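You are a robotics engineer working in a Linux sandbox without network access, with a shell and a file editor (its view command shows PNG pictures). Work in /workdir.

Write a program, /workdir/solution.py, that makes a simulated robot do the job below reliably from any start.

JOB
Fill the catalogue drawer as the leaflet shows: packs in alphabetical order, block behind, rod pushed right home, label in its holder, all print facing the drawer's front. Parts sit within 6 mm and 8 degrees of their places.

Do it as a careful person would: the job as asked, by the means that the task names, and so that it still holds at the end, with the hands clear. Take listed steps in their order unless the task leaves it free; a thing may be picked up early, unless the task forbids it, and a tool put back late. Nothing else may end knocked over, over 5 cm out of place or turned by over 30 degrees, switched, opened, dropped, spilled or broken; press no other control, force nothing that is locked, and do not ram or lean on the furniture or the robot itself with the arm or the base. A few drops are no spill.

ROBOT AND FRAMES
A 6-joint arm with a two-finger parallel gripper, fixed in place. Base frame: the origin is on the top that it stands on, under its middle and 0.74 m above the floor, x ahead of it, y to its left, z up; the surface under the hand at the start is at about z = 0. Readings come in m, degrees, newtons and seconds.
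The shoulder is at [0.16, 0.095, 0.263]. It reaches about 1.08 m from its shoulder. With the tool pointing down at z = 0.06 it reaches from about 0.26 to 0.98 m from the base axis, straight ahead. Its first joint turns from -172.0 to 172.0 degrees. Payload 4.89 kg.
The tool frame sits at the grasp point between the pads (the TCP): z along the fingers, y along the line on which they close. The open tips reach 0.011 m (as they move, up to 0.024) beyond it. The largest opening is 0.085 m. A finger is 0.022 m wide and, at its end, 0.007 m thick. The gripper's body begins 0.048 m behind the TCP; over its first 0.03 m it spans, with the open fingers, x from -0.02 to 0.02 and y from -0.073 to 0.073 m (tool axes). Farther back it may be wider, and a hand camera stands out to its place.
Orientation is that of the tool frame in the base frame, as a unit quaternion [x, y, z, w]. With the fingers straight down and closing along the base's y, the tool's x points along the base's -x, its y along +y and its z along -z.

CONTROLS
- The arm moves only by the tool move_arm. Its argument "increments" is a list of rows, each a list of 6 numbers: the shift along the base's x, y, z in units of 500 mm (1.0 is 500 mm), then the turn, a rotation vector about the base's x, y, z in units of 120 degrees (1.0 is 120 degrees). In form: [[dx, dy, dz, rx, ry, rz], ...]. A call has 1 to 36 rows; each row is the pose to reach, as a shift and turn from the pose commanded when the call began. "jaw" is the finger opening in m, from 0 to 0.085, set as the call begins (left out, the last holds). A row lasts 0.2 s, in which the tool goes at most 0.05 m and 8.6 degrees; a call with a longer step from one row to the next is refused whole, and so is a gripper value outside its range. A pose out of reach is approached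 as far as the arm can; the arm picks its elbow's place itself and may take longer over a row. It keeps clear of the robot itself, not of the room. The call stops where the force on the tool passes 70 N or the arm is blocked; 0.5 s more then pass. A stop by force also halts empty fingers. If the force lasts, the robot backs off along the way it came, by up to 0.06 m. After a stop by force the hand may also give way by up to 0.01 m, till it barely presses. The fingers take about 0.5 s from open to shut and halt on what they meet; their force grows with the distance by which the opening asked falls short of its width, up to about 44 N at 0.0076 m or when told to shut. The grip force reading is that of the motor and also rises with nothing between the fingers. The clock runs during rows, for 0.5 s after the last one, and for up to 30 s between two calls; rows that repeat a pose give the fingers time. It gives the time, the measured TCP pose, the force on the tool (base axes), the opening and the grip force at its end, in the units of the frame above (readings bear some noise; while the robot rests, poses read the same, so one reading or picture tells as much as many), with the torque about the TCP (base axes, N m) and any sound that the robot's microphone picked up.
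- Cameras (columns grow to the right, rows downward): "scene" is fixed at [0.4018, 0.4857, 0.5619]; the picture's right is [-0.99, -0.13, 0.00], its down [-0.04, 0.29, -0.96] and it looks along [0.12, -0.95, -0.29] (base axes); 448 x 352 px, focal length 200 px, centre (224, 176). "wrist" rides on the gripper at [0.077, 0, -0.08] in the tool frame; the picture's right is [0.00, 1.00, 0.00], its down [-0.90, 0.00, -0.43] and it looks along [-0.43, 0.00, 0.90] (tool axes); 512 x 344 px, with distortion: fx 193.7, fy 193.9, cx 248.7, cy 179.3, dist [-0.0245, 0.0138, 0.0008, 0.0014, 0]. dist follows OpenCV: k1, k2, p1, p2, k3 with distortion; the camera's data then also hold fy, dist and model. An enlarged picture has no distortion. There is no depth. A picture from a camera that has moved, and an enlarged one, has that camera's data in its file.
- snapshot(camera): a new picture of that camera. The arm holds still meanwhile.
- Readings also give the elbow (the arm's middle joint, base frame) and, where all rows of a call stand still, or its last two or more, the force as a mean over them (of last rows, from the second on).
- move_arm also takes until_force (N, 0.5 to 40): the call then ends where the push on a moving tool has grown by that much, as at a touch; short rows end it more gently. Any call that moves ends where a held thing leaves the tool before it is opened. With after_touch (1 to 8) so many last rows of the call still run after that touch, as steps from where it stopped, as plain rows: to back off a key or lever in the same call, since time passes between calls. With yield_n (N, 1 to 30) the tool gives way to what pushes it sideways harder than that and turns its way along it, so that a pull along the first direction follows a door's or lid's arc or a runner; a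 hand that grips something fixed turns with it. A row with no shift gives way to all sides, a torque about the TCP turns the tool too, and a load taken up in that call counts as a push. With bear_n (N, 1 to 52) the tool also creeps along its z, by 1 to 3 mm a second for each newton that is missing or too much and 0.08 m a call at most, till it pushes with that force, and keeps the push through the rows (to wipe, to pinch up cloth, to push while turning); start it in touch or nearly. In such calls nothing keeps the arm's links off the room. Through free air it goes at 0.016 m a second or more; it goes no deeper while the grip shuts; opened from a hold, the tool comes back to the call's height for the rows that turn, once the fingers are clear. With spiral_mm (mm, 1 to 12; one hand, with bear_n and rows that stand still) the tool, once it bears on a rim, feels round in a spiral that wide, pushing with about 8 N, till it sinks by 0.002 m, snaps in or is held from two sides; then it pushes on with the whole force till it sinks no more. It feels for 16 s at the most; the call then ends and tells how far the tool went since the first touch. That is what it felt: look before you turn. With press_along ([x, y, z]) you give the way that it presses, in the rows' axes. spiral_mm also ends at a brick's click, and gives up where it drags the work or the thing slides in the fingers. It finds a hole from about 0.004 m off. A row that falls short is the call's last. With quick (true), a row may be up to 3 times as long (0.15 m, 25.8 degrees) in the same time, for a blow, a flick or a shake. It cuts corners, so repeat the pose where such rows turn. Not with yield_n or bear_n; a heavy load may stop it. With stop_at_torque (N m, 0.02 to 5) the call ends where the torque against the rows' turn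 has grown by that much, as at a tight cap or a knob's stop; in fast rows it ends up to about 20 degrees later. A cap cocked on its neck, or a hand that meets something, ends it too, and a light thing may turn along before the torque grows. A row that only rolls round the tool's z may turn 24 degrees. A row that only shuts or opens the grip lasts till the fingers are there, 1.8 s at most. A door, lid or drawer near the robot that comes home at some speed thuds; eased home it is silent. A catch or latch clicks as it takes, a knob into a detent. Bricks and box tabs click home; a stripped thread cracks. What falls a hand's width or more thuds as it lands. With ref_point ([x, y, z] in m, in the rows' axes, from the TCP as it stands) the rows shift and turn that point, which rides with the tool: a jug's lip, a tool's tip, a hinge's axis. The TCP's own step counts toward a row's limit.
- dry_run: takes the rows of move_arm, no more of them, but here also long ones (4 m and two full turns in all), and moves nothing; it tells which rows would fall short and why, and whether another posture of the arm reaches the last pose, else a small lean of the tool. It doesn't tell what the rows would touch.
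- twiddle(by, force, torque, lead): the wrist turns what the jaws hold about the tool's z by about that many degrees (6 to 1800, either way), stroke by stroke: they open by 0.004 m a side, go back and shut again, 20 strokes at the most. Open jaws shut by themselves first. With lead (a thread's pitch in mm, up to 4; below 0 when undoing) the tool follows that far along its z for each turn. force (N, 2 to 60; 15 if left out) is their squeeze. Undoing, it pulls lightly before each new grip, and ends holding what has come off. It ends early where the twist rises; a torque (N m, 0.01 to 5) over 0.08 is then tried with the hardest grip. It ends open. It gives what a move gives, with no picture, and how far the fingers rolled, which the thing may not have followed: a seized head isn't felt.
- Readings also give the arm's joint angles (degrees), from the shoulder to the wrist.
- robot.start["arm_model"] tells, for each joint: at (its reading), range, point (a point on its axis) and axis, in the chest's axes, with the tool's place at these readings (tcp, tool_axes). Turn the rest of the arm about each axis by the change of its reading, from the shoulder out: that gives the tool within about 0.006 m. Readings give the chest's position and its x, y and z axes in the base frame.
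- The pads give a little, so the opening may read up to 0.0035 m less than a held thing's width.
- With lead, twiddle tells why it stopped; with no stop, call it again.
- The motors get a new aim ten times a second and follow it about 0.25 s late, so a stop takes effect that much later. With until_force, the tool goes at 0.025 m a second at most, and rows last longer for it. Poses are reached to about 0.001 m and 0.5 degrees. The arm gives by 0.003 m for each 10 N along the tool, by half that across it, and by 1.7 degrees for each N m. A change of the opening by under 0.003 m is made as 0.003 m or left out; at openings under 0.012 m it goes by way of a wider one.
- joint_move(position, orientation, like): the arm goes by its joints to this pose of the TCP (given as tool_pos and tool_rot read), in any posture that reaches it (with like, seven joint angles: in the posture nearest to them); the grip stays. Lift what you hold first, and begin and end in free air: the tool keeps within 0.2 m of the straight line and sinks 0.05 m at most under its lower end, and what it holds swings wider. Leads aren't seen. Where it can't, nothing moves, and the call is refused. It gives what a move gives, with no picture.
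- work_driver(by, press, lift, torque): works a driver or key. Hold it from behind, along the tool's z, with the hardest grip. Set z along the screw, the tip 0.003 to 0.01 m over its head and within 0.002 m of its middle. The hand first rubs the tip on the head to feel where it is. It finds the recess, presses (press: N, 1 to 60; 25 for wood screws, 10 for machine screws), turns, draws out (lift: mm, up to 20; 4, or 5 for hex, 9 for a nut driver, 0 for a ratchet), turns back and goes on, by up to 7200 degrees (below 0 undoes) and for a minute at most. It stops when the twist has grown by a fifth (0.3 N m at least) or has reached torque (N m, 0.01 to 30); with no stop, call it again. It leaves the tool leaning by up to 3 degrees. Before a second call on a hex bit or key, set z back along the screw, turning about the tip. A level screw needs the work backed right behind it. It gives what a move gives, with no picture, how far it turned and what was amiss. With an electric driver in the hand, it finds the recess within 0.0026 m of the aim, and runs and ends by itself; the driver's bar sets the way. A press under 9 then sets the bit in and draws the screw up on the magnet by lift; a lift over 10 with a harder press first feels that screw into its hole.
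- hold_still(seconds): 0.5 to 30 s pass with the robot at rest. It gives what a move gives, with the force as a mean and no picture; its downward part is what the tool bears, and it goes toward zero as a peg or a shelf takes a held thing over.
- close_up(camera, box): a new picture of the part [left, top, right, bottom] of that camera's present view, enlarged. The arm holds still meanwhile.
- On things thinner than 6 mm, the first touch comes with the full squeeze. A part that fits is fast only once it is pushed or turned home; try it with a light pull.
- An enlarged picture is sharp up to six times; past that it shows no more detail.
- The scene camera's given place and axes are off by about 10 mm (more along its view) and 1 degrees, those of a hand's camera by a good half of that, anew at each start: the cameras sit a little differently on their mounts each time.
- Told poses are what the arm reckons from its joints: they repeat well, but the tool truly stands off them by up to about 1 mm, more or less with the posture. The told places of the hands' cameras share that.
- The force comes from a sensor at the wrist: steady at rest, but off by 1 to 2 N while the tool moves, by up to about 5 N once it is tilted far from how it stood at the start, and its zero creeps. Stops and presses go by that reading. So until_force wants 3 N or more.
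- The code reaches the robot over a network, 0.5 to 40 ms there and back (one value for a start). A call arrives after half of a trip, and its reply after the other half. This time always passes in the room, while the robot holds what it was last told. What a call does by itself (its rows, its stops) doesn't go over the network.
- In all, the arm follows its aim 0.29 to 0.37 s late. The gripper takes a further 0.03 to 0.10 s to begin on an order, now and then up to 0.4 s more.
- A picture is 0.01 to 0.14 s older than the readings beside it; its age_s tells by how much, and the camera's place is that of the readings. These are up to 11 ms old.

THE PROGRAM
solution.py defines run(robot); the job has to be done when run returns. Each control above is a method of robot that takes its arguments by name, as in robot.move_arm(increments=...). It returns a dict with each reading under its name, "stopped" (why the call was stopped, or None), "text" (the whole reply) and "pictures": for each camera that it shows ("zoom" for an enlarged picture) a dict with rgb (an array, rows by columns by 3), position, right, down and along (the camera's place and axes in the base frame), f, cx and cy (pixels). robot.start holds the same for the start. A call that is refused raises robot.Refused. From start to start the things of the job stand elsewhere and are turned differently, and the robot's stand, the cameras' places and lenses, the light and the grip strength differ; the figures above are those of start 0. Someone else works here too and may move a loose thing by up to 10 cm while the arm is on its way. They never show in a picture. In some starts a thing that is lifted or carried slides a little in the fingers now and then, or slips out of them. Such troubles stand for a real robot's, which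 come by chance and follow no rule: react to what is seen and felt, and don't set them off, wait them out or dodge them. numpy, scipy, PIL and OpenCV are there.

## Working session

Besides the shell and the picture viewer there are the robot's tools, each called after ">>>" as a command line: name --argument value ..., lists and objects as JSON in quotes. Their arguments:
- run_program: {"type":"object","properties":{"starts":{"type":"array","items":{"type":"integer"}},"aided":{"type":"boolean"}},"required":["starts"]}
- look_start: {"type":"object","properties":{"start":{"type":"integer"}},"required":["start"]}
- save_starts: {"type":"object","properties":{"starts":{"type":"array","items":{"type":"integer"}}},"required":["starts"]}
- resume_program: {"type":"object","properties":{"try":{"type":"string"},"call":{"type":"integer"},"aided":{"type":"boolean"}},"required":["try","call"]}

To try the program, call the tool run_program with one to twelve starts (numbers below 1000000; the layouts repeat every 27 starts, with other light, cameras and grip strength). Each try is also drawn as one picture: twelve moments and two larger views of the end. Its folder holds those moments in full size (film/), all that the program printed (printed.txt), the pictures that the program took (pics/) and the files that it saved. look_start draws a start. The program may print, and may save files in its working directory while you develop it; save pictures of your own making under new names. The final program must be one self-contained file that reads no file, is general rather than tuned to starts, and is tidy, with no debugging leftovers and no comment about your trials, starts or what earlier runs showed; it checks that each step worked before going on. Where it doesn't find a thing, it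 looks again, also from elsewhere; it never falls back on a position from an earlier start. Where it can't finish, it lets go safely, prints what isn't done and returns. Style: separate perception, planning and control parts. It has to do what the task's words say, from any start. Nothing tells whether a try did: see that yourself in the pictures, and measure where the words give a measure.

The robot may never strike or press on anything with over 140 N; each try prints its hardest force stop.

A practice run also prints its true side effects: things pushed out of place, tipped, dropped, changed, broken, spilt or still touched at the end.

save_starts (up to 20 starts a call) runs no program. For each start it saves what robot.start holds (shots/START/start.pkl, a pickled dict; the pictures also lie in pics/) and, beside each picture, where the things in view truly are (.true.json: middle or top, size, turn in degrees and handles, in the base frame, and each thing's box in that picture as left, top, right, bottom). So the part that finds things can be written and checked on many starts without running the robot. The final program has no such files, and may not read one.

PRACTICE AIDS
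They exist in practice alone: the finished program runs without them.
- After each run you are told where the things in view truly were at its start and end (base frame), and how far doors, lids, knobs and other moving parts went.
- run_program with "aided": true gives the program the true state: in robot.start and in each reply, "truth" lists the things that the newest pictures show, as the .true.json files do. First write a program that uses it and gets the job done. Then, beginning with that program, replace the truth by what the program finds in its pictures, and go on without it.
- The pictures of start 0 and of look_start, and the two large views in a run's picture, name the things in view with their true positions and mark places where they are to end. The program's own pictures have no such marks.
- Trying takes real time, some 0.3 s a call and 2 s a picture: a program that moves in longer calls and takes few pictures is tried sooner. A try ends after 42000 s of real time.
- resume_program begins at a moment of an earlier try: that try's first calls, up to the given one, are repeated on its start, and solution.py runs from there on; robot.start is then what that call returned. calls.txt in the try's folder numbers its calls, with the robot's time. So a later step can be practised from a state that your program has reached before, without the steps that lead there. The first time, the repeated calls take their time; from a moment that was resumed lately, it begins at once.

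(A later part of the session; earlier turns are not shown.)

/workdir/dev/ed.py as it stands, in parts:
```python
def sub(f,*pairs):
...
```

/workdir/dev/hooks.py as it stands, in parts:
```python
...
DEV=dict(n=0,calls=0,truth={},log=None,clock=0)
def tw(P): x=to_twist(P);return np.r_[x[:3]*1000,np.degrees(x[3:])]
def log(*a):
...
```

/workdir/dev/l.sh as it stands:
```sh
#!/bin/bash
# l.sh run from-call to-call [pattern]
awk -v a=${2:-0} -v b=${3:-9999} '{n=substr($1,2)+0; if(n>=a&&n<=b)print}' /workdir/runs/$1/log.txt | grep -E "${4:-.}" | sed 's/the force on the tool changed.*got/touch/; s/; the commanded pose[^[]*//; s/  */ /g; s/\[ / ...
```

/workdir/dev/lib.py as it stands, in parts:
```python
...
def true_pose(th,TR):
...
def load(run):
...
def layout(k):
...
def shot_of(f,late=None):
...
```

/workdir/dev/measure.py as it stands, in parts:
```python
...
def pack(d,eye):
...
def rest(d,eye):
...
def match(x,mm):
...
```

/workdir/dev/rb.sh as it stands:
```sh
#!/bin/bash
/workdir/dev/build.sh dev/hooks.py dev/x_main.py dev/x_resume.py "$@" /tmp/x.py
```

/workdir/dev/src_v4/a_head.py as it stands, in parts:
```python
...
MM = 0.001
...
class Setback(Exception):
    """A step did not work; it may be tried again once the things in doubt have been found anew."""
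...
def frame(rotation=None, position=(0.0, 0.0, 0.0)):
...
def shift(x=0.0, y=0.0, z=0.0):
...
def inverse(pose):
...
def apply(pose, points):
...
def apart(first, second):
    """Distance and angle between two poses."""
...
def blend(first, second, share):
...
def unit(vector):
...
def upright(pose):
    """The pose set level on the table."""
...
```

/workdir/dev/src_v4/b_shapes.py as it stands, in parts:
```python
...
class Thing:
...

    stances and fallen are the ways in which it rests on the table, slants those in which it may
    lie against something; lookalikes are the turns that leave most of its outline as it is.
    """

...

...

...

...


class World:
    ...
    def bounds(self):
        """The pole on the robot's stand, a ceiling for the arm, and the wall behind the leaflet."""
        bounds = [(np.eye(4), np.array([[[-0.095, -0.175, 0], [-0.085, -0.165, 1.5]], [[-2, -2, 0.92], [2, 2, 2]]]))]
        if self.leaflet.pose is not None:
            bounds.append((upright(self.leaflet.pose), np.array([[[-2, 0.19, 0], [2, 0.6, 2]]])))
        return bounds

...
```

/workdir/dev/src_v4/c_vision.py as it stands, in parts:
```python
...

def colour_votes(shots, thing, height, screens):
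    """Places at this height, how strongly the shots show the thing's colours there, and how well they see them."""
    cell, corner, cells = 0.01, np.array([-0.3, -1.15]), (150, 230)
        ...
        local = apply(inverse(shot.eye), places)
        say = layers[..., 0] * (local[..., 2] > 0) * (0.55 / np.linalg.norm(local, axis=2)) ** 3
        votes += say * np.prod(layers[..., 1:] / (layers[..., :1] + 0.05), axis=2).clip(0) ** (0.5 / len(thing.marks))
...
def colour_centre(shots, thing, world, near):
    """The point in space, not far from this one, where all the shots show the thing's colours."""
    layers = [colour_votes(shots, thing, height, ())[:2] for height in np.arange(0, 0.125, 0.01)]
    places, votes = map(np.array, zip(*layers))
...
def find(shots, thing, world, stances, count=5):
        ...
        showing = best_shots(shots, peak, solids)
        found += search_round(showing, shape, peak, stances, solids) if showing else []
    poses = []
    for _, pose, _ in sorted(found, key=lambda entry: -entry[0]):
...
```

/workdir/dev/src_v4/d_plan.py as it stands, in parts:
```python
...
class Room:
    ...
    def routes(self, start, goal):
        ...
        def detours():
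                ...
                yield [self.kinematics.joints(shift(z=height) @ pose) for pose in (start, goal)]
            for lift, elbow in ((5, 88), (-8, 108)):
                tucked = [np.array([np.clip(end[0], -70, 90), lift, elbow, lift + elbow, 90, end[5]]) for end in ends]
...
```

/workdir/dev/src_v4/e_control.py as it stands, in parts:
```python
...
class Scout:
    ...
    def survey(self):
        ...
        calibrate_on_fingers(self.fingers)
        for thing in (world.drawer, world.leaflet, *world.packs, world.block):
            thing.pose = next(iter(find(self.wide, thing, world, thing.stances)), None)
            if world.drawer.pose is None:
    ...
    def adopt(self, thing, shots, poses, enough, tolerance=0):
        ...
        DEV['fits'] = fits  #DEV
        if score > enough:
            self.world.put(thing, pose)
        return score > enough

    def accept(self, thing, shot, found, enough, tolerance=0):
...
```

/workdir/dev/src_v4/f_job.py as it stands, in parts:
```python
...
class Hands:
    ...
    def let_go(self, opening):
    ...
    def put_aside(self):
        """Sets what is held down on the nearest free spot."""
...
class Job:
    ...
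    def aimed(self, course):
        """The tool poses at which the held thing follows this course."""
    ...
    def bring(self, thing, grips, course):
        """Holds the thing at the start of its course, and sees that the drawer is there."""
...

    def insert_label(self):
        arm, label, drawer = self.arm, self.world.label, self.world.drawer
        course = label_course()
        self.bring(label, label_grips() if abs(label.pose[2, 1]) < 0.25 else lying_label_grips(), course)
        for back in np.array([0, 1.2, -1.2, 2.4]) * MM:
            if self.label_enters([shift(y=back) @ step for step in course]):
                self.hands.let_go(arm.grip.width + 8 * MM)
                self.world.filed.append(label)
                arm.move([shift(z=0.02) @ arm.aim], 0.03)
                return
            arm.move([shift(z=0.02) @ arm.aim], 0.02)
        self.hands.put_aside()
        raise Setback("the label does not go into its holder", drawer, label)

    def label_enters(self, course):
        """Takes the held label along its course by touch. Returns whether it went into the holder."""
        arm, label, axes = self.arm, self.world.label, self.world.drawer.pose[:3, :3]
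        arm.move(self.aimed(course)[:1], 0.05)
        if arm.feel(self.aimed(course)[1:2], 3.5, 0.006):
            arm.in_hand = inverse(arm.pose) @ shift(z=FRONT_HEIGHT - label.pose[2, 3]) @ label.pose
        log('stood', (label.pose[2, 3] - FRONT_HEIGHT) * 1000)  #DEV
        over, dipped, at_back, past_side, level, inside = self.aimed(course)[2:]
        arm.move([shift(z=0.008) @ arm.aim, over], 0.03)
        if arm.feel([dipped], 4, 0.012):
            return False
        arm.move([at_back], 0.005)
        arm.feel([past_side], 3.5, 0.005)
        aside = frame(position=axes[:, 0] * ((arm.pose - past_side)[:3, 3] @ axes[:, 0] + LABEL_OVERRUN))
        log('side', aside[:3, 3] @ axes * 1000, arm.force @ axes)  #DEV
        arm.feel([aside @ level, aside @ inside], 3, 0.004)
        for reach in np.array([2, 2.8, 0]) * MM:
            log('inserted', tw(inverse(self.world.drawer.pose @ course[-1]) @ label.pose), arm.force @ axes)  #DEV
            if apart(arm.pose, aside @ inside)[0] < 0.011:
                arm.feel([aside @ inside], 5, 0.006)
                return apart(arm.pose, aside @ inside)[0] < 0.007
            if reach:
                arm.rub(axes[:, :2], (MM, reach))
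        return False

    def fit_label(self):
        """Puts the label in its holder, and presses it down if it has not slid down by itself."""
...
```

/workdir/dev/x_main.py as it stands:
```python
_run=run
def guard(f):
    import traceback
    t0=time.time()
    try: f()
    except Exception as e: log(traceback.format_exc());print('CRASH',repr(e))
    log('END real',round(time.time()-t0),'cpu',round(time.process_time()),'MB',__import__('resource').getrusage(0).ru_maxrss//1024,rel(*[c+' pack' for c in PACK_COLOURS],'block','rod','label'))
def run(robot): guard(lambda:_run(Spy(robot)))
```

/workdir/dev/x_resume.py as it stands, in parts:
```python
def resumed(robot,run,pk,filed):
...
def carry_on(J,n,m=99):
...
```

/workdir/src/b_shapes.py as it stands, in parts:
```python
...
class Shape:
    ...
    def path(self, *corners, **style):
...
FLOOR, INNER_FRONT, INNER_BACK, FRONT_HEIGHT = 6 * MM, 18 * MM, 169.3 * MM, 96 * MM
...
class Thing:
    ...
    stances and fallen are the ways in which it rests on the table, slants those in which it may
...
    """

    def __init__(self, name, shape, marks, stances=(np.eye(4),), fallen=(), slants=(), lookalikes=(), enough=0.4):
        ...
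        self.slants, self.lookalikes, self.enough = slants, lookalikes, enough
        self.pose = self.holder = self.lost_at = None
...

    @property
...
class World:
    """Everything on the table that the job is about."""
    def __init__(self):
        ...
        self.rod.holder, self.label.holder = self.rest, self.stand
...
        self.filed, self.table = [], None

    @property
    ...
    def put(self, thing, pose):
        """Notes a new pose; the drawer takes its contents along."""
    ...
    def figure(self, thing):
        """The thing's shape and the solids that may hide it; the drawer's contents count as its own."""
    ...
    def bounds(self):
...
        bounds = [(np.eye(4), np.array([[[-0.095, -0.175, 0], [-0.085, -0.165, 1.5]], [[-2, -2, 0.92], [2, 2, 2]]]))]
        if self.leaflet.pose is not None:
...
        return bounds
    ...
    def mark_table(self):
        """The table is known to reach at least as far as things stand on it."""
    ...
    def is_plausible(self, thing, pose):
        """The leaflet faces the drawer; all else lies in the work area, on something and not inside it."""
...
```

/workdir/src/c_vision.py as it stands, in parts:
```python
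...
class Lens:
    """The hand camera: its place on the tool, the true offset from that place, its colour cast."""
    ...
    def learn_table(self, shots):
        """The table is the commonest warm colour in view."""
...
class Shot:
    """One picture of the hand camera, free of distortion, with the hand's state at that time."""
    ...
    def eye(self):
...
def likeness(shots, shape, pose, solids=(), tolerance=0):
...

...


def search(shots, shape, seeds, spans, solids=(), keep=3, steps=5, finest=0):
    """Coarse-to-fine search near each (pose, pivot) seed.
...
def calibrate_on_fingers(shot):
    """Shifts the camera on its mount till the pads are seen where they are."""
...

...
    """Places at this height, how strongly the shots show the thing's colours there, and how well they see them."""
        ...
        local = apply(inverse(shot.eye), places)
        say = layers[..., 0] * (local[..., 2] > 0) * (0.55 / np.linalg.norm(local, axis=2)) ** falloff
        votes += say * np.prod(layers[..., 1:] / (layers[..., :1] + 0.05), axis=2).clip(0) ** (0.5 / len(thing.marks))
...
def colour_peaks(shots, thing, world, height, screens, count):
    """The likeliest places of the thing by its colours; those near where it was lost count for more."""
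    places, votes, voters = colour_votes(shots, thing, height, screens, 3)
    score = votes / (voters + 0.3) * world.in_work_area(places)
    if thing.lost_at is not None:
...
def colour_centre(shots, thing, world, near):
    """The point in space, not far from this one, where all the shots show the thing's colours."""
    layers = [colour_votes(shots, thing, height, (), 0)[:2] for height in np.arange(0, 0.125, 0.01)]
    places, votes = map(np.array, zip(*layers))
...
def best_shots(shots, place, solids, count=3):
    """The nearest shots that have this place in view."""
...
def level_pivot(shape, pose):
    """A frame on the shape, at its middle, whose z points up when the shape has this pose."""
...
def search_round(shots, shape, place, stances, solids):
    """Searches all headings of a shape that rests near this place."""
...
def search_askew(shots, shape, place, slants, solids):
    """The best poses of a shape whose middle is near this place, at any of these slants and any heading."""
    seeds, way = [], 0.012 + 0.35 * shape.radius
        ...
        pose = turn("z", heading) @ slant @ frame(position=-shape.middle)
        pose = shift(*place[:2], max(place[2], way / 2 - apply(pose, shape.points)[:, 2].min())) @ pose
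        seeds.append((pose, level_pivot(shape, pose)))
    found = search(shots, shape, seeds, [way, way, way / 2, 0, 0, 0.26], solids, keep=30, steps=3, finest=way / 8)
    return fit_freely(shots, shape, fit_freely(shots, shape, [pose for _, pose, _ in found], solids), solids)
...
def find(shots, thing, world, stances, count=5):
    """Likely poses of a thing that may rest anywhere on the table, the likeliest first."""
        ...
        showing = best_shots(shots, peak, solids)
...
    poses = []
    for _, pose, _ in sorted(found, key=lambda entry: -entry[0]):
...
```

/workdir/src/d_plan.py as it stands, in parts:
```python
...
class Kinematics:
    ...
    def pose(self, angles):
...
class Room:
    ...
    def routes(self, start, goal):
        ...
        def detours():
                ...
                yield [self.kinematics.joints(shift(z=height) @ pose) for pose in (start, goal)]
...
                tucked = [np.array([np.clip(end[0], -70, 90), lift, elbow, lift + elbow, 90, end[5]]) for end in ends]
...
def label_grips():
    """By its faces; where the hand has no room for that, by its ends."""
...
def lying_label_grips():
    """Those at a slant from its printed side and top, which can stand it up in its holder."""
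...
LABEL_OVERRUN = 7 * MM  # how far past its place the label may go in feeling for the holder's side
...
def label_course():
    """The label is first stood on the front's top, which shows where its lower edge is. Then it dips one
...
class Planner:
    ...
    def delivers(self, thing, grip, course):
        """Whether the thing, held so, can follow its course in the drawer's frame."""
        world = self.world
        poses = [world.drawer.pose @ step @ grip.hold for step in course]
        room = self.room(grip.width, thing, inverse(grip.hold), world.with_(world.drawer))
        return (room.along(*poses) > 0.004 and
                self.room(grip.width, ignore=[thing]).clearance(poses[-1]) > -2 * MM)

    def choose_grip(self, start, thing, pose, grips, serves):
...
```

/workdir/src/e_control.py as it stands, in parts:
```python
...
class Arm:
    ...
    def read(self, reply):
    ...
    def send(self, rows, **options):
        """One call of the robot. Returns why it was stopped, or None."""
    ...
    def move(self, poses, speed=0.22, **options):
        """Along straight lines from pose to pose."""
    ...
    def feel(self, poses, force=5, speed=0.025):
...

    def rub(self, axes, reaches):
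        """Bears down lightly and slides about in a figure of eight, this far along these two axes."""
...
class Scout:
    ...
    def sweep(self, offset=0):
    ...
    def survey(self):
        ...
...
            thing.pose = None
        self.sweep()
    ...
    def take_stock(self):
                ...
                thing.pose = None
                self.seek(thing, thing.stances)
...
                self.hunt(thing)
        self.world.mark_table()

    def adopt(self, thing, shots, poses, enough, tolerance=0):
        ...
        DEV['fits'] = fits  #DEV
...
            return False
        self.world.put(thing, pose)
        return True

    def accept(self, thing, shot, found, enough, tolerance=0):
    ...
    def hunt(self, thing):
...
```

```bash
cd /workdir && cp -r src dev/src_v4 && cat > /tmp/e.py <<'E'
exec(open('/workdir/dev/ed.py').read())
sub('src/b_shapes.py',
('''    lie against something; lookalikes are the turns that leave most of its outline as it is.
''','''    lie against something; lookalikes are the turns that leave most of its outline as it is, and
    rivals the things that it may be mistaken for.
'''),
('''        self.pose = self.holder = self.lost_at = None
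''','''        self.pose = self.holder = self.lost_at = None
        self.rivals = []
'''),
('''        self.filed, self.table = [], None
''','''        for pack in self.packs:
            pack.rivals = [other for other in self.packs if other is not pack]
        self.filed, self.table = [], None
'''),
('''        """The pole on the robot's stand, a ceiling for the arm, and the wall behind the leaflet."""''',
'''        """The pole on the robot's stand, a ceiling for the arm, and the wall, which runs roughly along the leaflet."""'''),
('''            bounds.append((upright(self.leaflet.pose), np.array([[[-2, 0.19, 0], [2, 0.6, 2]]])))''',
'''            wall = [[[-half, back, 0], [half, 0.8, 2]] for half, back in ((0.4, 0.19), (0.6, 0.25), (2, 0.33))]
            bounds.append((upright(self.leaflet.pose), np.array(wall)))'''))
sub('src/d_plan.py',('for lift, elbow in ((5, 88), (-8, 108)):','for lift, elbow in ((5, 88), (-8, 108), (-22, 118)):'))
sub('src/c_vision.py',
('''def search(shots, shape, seeds''','''def is_mistaken(shots, thing, pose, solids):
    """Whether one of the thing's rivals explains the shots better at this pose."""
    scores = [max(likeness(shots, other.shape, pose @ half, solids, MM) for half in (np.eye(4), *other.lookalikes))
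              for other in (thing, *thing.rivals)]
    return np.argmax(scores) > 0


def search(shots, shape, seeds'''),
('def colour_votes(shots, thing, height, screens):','def colour_votes(shots, thing, height, screens, falloff):'),
('np.linalg.norm(local, axis=2)) ** 3','np.linalg.norm(local, axis=2)) ** falloff'),
('colour_votes(shots, thing, height, screens)\n','colour_votes(shots, thing, height, screens, 3)\n'),
('colour_votes(shots, thing, height, ())[:2]','colour_votes(shots, thing, height, (), 0)[:2]'),
('''        found += search_round(showing, shape, peak, stances, solids) if showing else []
''','''        fits = search_round(showing, shape, peak, stances, solids) if showing else []
        found += [fit for fit in fits if not is_mistaken(showing, thing, fit[1], solids)]
'''))
sub('src/e_control.py',
('''        if score > enough:
            self.world.put(thing, pose)
        return score > enough
''','''        if score <= enough or is_mistaken(shots, thing, pose, solids):
            return False
        self.world.put(thing, pose)
        return True
'''),
('''        world = self.world
        self.sweep()
''','''        world = self.world
        larger = (world.drawer, world.leaflet, *world.packs, world.block)
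        for thing in larger:
            thing.pose = None
        self.sweep()
'''),
('for thing in (world.drawer, world.leaflet, *world.packs, world.block):\n            thing.pose = next','for thing in larger:\n            thing.pose = next'),
('''                self.seek(thing, thing.stances)
        self.world.mark_table()''','''                self.seek(thing, thing.stances)
        for thing in (*self.world.packs, self.world.block):
            if thing.pose is None:
                self.hunt(thing)
        self.world.mark_table()'''))
E
python /tmp/e.py; cat dev/stat3.py | head -30; cat dev/t_survey.py | head -30
```

```text
import re,glob,numpy as np,collections,sys
R=collections.defaultdict(list)
for f in sorted(glob.glob('/workdir/runs/0[3-9]*/log.txt')):
    if int(f.split('/')[3][:3])<int(sys.argv[1]): continue
    for l in open(f):
        m=re.match(r'\[(\d+) \d+\] (accept|REJECT)(3?) ([a-z ]+) \[([^\]]*)\] \[([^\]]*)\].*T\[([^\]]*)\]',l)
        if not m or not m[5].strip(): continue
        s=float(m[5].split()[0]);p=np.array(m[6].split(),float);t=np.array(m[7].split(),float)
        d=np.linalg.norm(p-t);n='pack' if 'pack' in m[4] else m[4]
        R[(n,m[3],'true' if d<5 else 'near' if d<25 else 'false')].append(s)
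for k in sorted(R):
    v=np.array(R[k]);print(k,len(v),np.percentile(v,[0,5,25,50,75,95,100]).round(2))
exec(open('/workdir/dev/lib.py').read())
import sys
for run in sys.argv[1:]:
    F=sorted(glob.glob(f'{run}/s0[01]*.pkl'))[:8];D=[pickle.load(open(f,'rb')) for f in F];k=int(run.split('start')[1])%27;TR=layout(k)
    for x in D:
        for t in x['truth'] or []: TR[t['name']]=t
    lens=Lens(D[0]['pic'],D[0]['tool']);S=[Shot(d['pic'],lens,d['tool'],d['gap']) for d in D];lens.learn_table(S[:7]);calibrate_on_fingers(S[7]);S=S[:7];W=World();out=[]
    for th in (W.drawer,W.leaflet,*W.packs,W.block):
        P=find(S,th,W,th.stances);sh,so=W.figure(th);th.pose=P[0] if P else None;T=true_pose(th,TR)
        if not P: out.append(th.name+' NONE');continue
        e=np.linalg.norm(apply(P[0]-T,sh.middle)) if T is not None else -1
        sc=[likeness(best_shots(S,apply(p,sh.middle),so),sh,p,so,2*MM) for p in P[:2]]
        out.append(f"{th.name[:3]} {sc[0]:.2f}/{sc[1] if len(sc)>1 else 0:.2f}"+(f" ERR {th.middle*1000}" if e>.03 else '')+(' turned' if T is not None and apart(P[0],T)[1]>20 and th is not W.block else ''))
    print(run[-8:],' '.join(out),flush=True)
```

```bash
cd /workdir && cat > dev/t_survey.py <<'E'
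exec(open('/workdir/dev/lib.py').read())
import sys
cv2.setNumThreads(1)
for run in sys.argv[1:]:
    A=sorted(glob.glob(f'{run}/s[01]??.pkl'));F=A[:8]
    if len(A)<20 or not glob.glob(run+'/s00[34].pkl'): continue
    D=[pickle.load(open(f,'rb')) for f in F];k=int(run.split('start')[1])%27;TR=layout(k)
    if D[0]['poses']['drawer'] is not None: continue
    for f in A[:40]:
        for t in pickle.load(open(f,'rb'))['truth'] or []: TR.setdefault(t['name'],t)
    lens=Lens(D[0]['pic'],D[0]['tool']);S=[Shot(d['pic'],lens,d['tool'],d['gap']) for d in D];lens.learn_table(S[:7]);calibrate_on_fingers(S[7]);S=S[:7];W=World();out=[]
    for th in (W.drawer,W.leaflet,*W.packs,W.block):
        P=find(S,th,W,th.stances);sh,so=W.figure(th);th.pose=P[0] if P else None;T=true_pose(th,TR)
        if not P: out.append(th.name+' NONE');continue
        e=np.linalg.norm(apply(P[0]-T,sh.middle)) if T is not None else -1
        if e>.016: out.append(f"{th.name[:4]} {e*1000:.0f} {[round(np.linalg.norm(apply(p-T,sh.middle))*1000) for p in P]} {np.array([likeness(best_shots(S,apply(p,sh.middle),so),sh,p,so,2*MM) for p in P[:2]+[T]])}")
    print(run[-12:],' '.join(out),flush=True)
E
export OMP_NUM_THREADS=1 OPENBLAS_NUM_THREADS=1; ls -d runs/0[456]* | xargs -P2 -n20 timeout 570 python dev/t_survey.py > /tmp/sv.txt 2>&1 & sleep 570; wc -l /tmp/sv.txt; awk 'NF>1' /tmp/sv.txt
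```

```text
47 /tmp/sv.txt
045_start118 blue 840 [840, 409] [0.07 0.07 0.45]
057_start157 leaf 18 [18, 109, 85, 73] [0.52 0.37 0.71]
064_start159 purp 1106 [1106] [0.11 0.31]
```

```bash
cd /workdir && sleep 420; wc -l /tmp/sv.txt; awk 'NF>1' /tmp/sv.txt; cat > dev/t_askew.py <<'E'
exec(open('/workdir/dev/lib.py').read())
import sys
cv2.setNumThreads(1)
def cases():
    for f in sorted(glob.glob('/workdir/runs/0[4-9]*/log.txt')):
        run=os.path.dirname(f);L=open(f).read().split('\n');c=0
        for a,b in zip(L,L[1:]):
            m=re.match(r'\[(\d+) \d+\] (?:accept|REJECT)3 ([a-z ]+) \[.*T\[([^\]]*)\]',b)
            if 'askew' in a and m:
                n=int(m[1]);N=sorted(int(re.findall(r's(\d+)\.pkl',x)[0]) for x in glob.glob(run+'/s*.pkl'));N=[x for x in N if x<=n][-3:]
                T=np.array(m[3].split(),float)/1000;A=np.array(re.findall(r'at \[([^\]]*)',a)[0].split(),float)/1000
                if len(N)==3 and N[-1]==n and np.linalg.norm((T-A)[:2])<.07 and c<6: c+=1;yield run,N,m[2],T,A
for i,(run,N,name,T,A) in enumerate(cases()):
    if len(sys.argv)>2 and i%2!=int(sys.argv[2]): continue
    S=[shot_of(f'{run}/s{n:03d}.pkl') for n in N];W=S[-1][1];S=[s[0] for s in S];th=next(t for t in W.things if t.name==name);th.pose=None
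    ax=[(s.eye[:3,3],unit(s.eye[:3,:3]@np.r_[(s.size/2-s.centre)/s.f,1])) for s in S]
    near=np.linalg.solve(sum(np.eye(3)-np.outer(d,d) for _,d in ax),sum((np.eye(3)-np.outer(d,d))@o for o,d in ax))
    C=colour_centre(S,th,W,near);out=''
    if len(sys.argv)>1:
        sh,so=W.figure(th);t0=time.time();P=search_askew(S,sh,C,th.slants,so)
        fits=sorted([(round(likeness(S,sh,p@h,so,MM),2),round(np.linalg.norm(apply(p@h,sh.middle)-T)*1000)) for p in P for h in (np.eye(4),*th.lookalikes) if W.is_plausible(th,p@h)])[::-1][:2]
        out=f'{np.array(fits).ravel()} {time.time()-t0:.0f}s'
    print(run[-12:],N[-1],name,T*1000,'old',(A-T)*1000,'new',(C-T)*1000,out,flush=True)
E
python dev/t_askew.py
```

```text
75 /tmp/sv.txt
045_start118 blue 840 [840, 409] [0.07 0.07 0.45]
057_start157 leaf 18 [18, 109, 85, 73] [0.52 0.37 0.71]
064_start159 purp 1106 [1106] [0.11 0.31]
065_start159 purp 1142 [1142, 1034] [0.13 0.1  0.34]
069_start199 blue pack NONE
044_start102 245 label [ 157. -400.   22.] old [23. 40. 88.] new [-7.  0. -2.] 
044_start106 261 label [453. 141.  22.] old [-33.  39.  98.] new [27. 49.  8.] 
045_start116 41 rod [ 208. -181.   20.] old [  2. -19. 100.] new [-38.  21. -10.] 
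056_start141 26 red pack [ 505. -305.   52.] old [15. 15. 58.] new [ 15.  15. -12.] 
065_start179 93 rod [ 179. -223.    5.] old [ 51. -47. 115.] new [51. 13. 25.] 
069_start194 174 green pack [365. 659.  38.] old [ 5.  1. 72.] new [-5.  1. 12.] 
069_start194 183 green pack [365. 659.  38.] old [ -5. -19.  62.] new [ -5. -19.  12.] 
069_start194 211 green pack [365. 659.  38.] old [-5. -9. 62.] new [-5.  1. 12.] 
069_start194 220 green pack [365. 659.  38.] old [ 5.  1. 82.] new [-5.  1. 12.] 
069_start194 229 green pack [365. 659.  38.] old [-5. 11. 82.] new [ 5.  1. 32.] 
069_start194 260 green pack [365. 659.  38.] old [-5.  1. 62.] new [-5.  1. 12.] 
069_start199 284 purple pack [195. 561.  52.] old [-5. 19. 68.] new [  5.  -1. -32.] 
069_start199 293 purple pack [195. 561.  52.] old [-25. -11.  68.] new [-5. -1.  8.] 
069_start199 343 purple pack [195. 561.  52.] old [-5.  9. 68.] new [ 15.  -1. -42.] 
069_start199 352 purple pack [195. 561.  52.] old [ 5. 49. 68.] new [15. 19. 18.] 
069_start199 403 purple pack [195. 561.  52.] old [-35. -11.  68.] new [  5. -11. -32.] 
069_start199 412 purple pack [195. 561.  52.] old [ 5. 29. 68.] new [ 15.   9. -12.] 
```

```bash
cd /workdir && cat > /tmp/e.py <<'E'
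exec(open('/workdir/dev/ed.py').read())
sub('src/c_vision.py',
('''    """The best poses of a shape whose middle is near this place, at any of these slants and any heading."""''',
'''    """The best poses of a shape near this place or on the table under it, at any of these slants and any heading."""'''),
('''        pose = shift(*place[:2], max(place[2], way / 2 - apply(pose, shape.points)[:, 2].min())) @ pose
        seeds.append((pose, level_pivot(shape, pose)))
''','''        resting = way / 2 - apply(pose, shape.points)[:, 2].min()
        for height in (resting, place[2])[:2 if place[2] > resting + way / 3 else 1]:
            seeds.append((shift(*place[:2], height) @ pose, level_pivot(shape, pose)))
'''))
sub('src/f_job.py',
(('    def insert_label(self):','    def fit_label(self):'),'''    def insert_label(self):
        arm, label, drawer = self.arm, self.world.label, self.world.drawer
        course, grips = label_course(), label_grips() if abs(label.pose[2, 1]) < 0.25 else lying_label_grips()
        for back in np.array([0, 0, 1, -1]) * MM:
            self.bring(label, grips, course)
            if self.label_enters([shift(y=back) @ step for step in course]):
                self.hands.let_go(arm.grip.width + 8 * MM)
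                self.world.filed.append(label)
                arm.move([shift(z=0.02) @ arm.aim], 0.03)
                return
            arm.move([shift(z=0.025) @ arm.aim], 0.02)
        self.hands.put_aside()
        raise Setback("the label does not go into its holder", drawer, label)

    def label_enters(self, course):
        """Takes the held label along its course by touch. Returns whether it went into the holder."""
        arm, label, axes = self.arm, self.world.label, self.world.drawer.pose[:3, :3]
        arm.move(self.aimed(course)[:1], 0.05)
        if arm.feel(self.aimed(course)[1:2], 3.5, 0.006):
            arm.in_hand = inverse(arm.pose) @ shift(z=FRONT_HEIGHT - label.pose[2, 3]) @ label.pose
        log('stood', (label.pose[2, 3] - FRONT_HEIGHT) * 1000)  #DEV
        over, dipped, at_back, past_side, level, inside = self.aimed(course)[2:]
        arm.move([shift(z=0.008) @ arm.aim, over], 0.03)
        unloaded = arm.force
        if arm.feel([dipped], 4, 0.012):
            return False
        arm.move([at_back], 0.005)
        arm.creep(past_side, unloaded)
        aside = frame(position=axes[:, 0] * ((arm.pose - past_side)[:3, 3] @ axes[:, 0] + LABEL_OVERRUN))
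        log('side', aside[:3, 3] @ axes * 1000, (arm.force - unloaded) @ axes)  #DEV
        arm.feel([aside @ level, aside @ inside], 3, 0.004)
        for reach in np.array([1.5, 2.2, 0]) * MM:
            log('inserted', tw(inverse(self.world.drawer.pose @ course[-1]) @ label.pose), arm.force @ axes)  #DEV
            if apart(arm.pose, aside @ inside)[0] < 0.011:
                arm.feel([aside @ inside], 5, 0.006)
                return apart(arm.pose, aside @ inside)[0] < 0.007 and arm.is_checked(-3 * MM * axes[:, 1], unloaded)
            if reach:
                arm.rub(axes[:, :2], (MM, reach))
        return False

'''))
sub('src/e_control.py',
('''    def rub(self, axes, reaches):''','''    def creep(self, pose, unloaded):
        """Goes toward a pose in small steps, reading the force at rest. Returns whether more than friction held it up."""
        start, way = self.aim, unit((pose - self.aim)[:3, 3])
        for share in np.linspace(0, 1, 2 + int(apart(start, pose)[0] / (0.7 * MM)))[1:]:
            self.send([blend(start, pose, share)] * 2)
            load = unloaded - self.force
            log('creep', round((self.pose - start)[:3, 3] @ way * 1000, 1), round(load @ way, 1), round(np.linalg.norm(np.cross(load, way)), 1))  #DEV
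            if load @ way > 1.2 + 0.45 * np.linalg.norm(np.cross(load, way)):
                return True
        return False

    def is_checked(self, offset, unloaded):
        """Tries lightly whether something keeps the hand from going this way, and comes back."""
        start = self.aim
        checked = self.creep(frame(position=offset) @ start, unloaded)
        self.move([start], 0.01)
        return checked

    def rub(self, axes, reaches):'''))
E
python /tmp/e.py; cat dev/ed.py; grep -n "def fit_label" src/f_job.py; export OMP_NUM_THREADS=1 OPENBLAS_NUM_THREADS=1; sed -i 's/and c<6/and c<6 and "199" not in run and "056" not in run/' dev/t_askew.py; python dev/t_askew.py 1 0 & python dev/t_askew.py 1 1; wait
```

```text
def sub(f,*pairs):
    f='/workdir/'+f;s=open(f).read()
    for a,b in pairs:
        if isinstance(a,tuple):
            i=s.index(a[0]);j=s.index(a[1],i) if a[1] else len(s);s=s[:i]+b+s[j:]
        else:
            assert s.count(a)==1,(f,a,s.count(a));s=s.replace(a,b)
    open(f,'w').write(s)
382:    def fit_label(self):
044_start106 261 label [453. 141.  22.] old [-33.  39.  98.] new [27. 49.  8.] [] 36s
044_start102 245 label [ 157. -400.   22.] old [23. 40. 88.] new [-7.  0. -2.] [0.62 2.   0.62 2.  ] 39s
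065_start179 93 rod [ 179. -223.    5.] old [ 51. -47. 115.] new [51. 13. 25.] [0.63 1.   0.63 1.  ] 9s
045_start116 41 rod [ 208. -181.   20.] old [  2. -19. 100.] new [-38.  21. -10.] [0.48 2.   0.48 2.  ] 7s
069_start194 183 green pack [365. 659.  38.] old [ -5. -19.  62.] new [ -5. -19.  12.] [0.82 1.   0.82 1.  ] 53s
069_start194 174 green pack [365. 659.  38.] old [ 5.  1. 72.] new [-5.  1. 12.] [0.82 1.   0.77 1.  ] 56s
069_start194 220 green pack [365. 659.  38.] old [ 5.  1. 82.] new [-5.  1. 12.] [0.81 1.   0.81 1.  ] 57s
069_start194 211 green pack [365. 659.  38.] old [-5. -9. 62.] new [-5.  1. 12.] [0.82 1.   0.82 1.  ] 55s
069_start194 260 green pack [365. 659.  38.] old [-5.  1. 62.] new [-5.  1. 12.] [0.83 1.   0.77 1.  ] 61s
069_start194 229 green pack [365. 659.  38.] old [-5. 11. 82.] new [ 5.  1. 32.] [0.79 1.   0.79 1.  ] 67s
```

```bash
cd /workdir && sed -i 's/> 1.2 + 0.45 \* np.linalg.norm(np.cross(load, way))/> 1.4 + 0.55 * np.linalg.norm(np.cross(load, way))/' src/e_control.py && cat > /tmp/x.py <<'E'
def run(robot):
    J=resumed(robot,'069_start195',307,7);carry_on(J,13,14)
E
dev/rb.sh
```

```text
(no output)
```

>>> resume_program --try "069_start195" --call 307 --aided true

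```text
start 195: the program ran to its end; ended at 656 s after 72 calls; force stops 0; side effects: none; picture: runs/072_start195/film.png
truly, at the start (base frame, m): oak catalogue drawer middle [0.51, -0.313, 0.048], turned -146.0 degrees; red card pack middle [0.283, -0.324, 0.046], turned -162.0 degrees; yellow card pack middle [0.86, -0.16, 0.046], turned 155.0 degrees; green card pack middle [0.737, -0.392, 0.046], turned -157.0 degrees; blue card pack middle [0.648, -0.09, 0.046], turned 3.0 degrees; purple card pack middle [0.923, -0.285, 0.046], turned -165.0 degrees; follower block middle [0.724, -0.306, 0.048], turned 166.0 degrees; brass card rod middle [0.215, -0.225, 0.02], turned -74.0 degrees; drawer label middle [0.176, -0.326, 0.022], turned 173.0 degrees; rod rest middle [0.215, -0.226, 0.012], turned -164.0 degrees
truly, at the end (base frame, m): oak catalogue drawer middle [0.513, -0.318, 0.048], turned -145.0 degrees; red card pack middle [0.486, -0.28, 0.052], turned -145.0 degrees; yellow card pack middle [0.499, -0.301, 0.052], turned -145.0 degrees; green card pack middle [0.514, -0.32, 0.052], turned -145.0 degrees; blue card pack middle [0.528, -0.34, 0.052], turned -145.0 degrees; purple card pack middle [0.541, -0.36, 0.052], turned -145.0 degrees; follower block middle [0.555, -0.379, 0.054], turned 35.0 degrees; brass card rod middle [0.513, -0.319, 0.017], turned -145.0 degrees; drawer label middle [0.467, -0.253, 0.081], turned -145.0 degrees; rod rest middle [0.215, -0.226, 0.012], turned -164.0 degrees; slotted label stand middle [0.176, -0.325, 0.007], turned 173.0 degrees; catalogue leaflet middle [0.507, -0.584, 0.133], turned -175.0 degrees
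The drawer is filled.
```

```bash
cd /workdir && dev/l.sh 072_start195 | awk '/creep/{printf "(%s %s %s) ",$4,$5,$6;next}{print}' | cut -c1-700
```

```text
[0 0] STEP fit_label cpu 1
[4 544] accept label [0.61] [175.83 -325.28 22.01] 173.6 T[176. -326. 22.] y173.0 t0
[7 546] accept label [0.64] [175.7 -325.55 22.01] 173.5 T[176. -326. 22.] y173.0 t0
[10 556] gripped label 0.002 [-0.5 0.2 1.7] [-0.18 -0.09 0.01 -0.12 -0.22 0.09]
[15 563] accept drawer [0.55] [514.17 -317.51 48.82] -145.5 T[514. -318. 48.] y-146.0 t0
[17 570] STOP row 28: touch [0.8, 0.5, 2.3] [0.476, -0.2612, 0.1424] 0.002
[17 570] stood 0.31095934144823034
(0.1 -0.2 0.9) (1.3 -0.4 2.3) (2.5 -0.2 1.7) (2.4 -0.2 1.5) (3.5 0.5 2.9) (4.7 -0.3 1.2) (4.7 -0.0 1.2) (5.5 0.0 0.7) (6.6 0.1 1.9) (6.6 -0.1 2.0) (7.5 -0.2 0.5) (8.7 0.2 0.9) (9.2 1.8 0.4) [33 591] side [0.21 -0. -0. ] [-1.8 0.02 0.4 ]
[34 592] STOP row 4: touch [2.1, 0.8, 1.4] [0.463, -0.2577, 0.1423] 0.002
[34 592] inserted [0.54 1.43 18.06 0.03 9.89 0.13] [-2.18 0.53 1.4 ]
[35 597] inserted [0.82 1.18 16.13 -0.03 9.68 0.13] [-3.45 -0.43 1.9 ]
[36 601] inserted [0.77 1.47 12.63 -0.03 9.68 0.13] [-3.06 -0.94 2.6 ]
[40 605] accept drawer [0.53] [513.25 -318.01 48.75] -145.2 T[513. -318. 48.] y-145.0 t0
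[42 613] STOP row 29: touch [0.1, 0.2, 0.9] [0.474, -0.262, 0.1423] 0.002
[42 613] stood -0.09870172625339735
(0.9 -0.0 3.3) (1.8 -0.6 1.7) (2.8 -0.4 1.3) (3.0 0.0 2.9) (4.0 -0.3 1.1) (4.8 -0.1 1.4) (6.2 0.8 1.8) (6.3 0.4 1.8) (7.1 0.0 1.0) (7.9 -0.1 0.9) (7.9 0.0 0.9) (8.7 2.1 2.6) (8.6 4.0 0.9) [58 633] side [-0.38 0. 0. ] [-4.03 -0.36 0.8 ]
[59 641] inserted [0.54 0.16 0.64 0.01 -0.29 -0.05] [-1.11 0.16 0.7 ]
(-0.1 -1.0 1.3) (0.2 1.8 1.3) (0.2 1.8 1.0) (0.8 4.0 0.4) [71 656] accept drawer [0.53] [513.06 -317.02 48.76] -144.8 T[513. -318. 48.] y-145.0 t0
[72 656] measure label 0.56 [0.22 -0.04 -11.9 -0. 0.15 -0. ] R[0.4 -1.9 81. ] y0.0 t0
[72 656] STEP withdraw cpu 3
[72 656] END real 129 cpu 3 MB 144 R[0.3 31.1 52. ] y0.0 t0 R[1.7 55.7 52. ] y0.0 t0 R[0.3 79.9 52. ] y0.0 t0 R[0.3 104.3 52. ] y0.0 t0 R[1.2 128.2 52. ] y0.0 t0 R[0.6 151.8 54. ] y-180.0 t0 R[0.6 78.
```

```bash
cd /workdir && ls && wc -l src/*.py && cat /tmp/x.py && cat dev/db.sh dev/rb.sh dev/build.sh
```

```text
dev
pics
runs
shots
solution.py
src
start0
   122 src/a_head.py
   357 src/b_shapes.py
   479 src/c_vision.py
   545 src/d_plan.py
   413 src/e_control.py
   474 src/f_job.py
  2390 total
def run(robot):
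    J=resumed(robot,'069_start195',307,7);carry_on(J,13,14)
#!/bin/bash
cd /workdir; dev/build.sh dev/hooks.py dev/x_main.py "$@"; sed -i 's/range(15, -1, -1)/range(11, -1, -1)/' solution.py
#!/bin/bash
/workdir/dev/build.sh dev/hooks.py dev/x_main.py dev/x_resume.py "$@" /tmp/x.py
#!/bin/bash
# build.sh [extra files]: no argument gives the clean program
cd /workdir
if [ $# = 0 ]; then cat src/[a-z]_*.py | grep -v '#DEV' > solution.py; else cat src/[a-z]_*.py "$@" > solution.py; fi
python -c "import ast;ast.parse(open('solution.py').read())"
```

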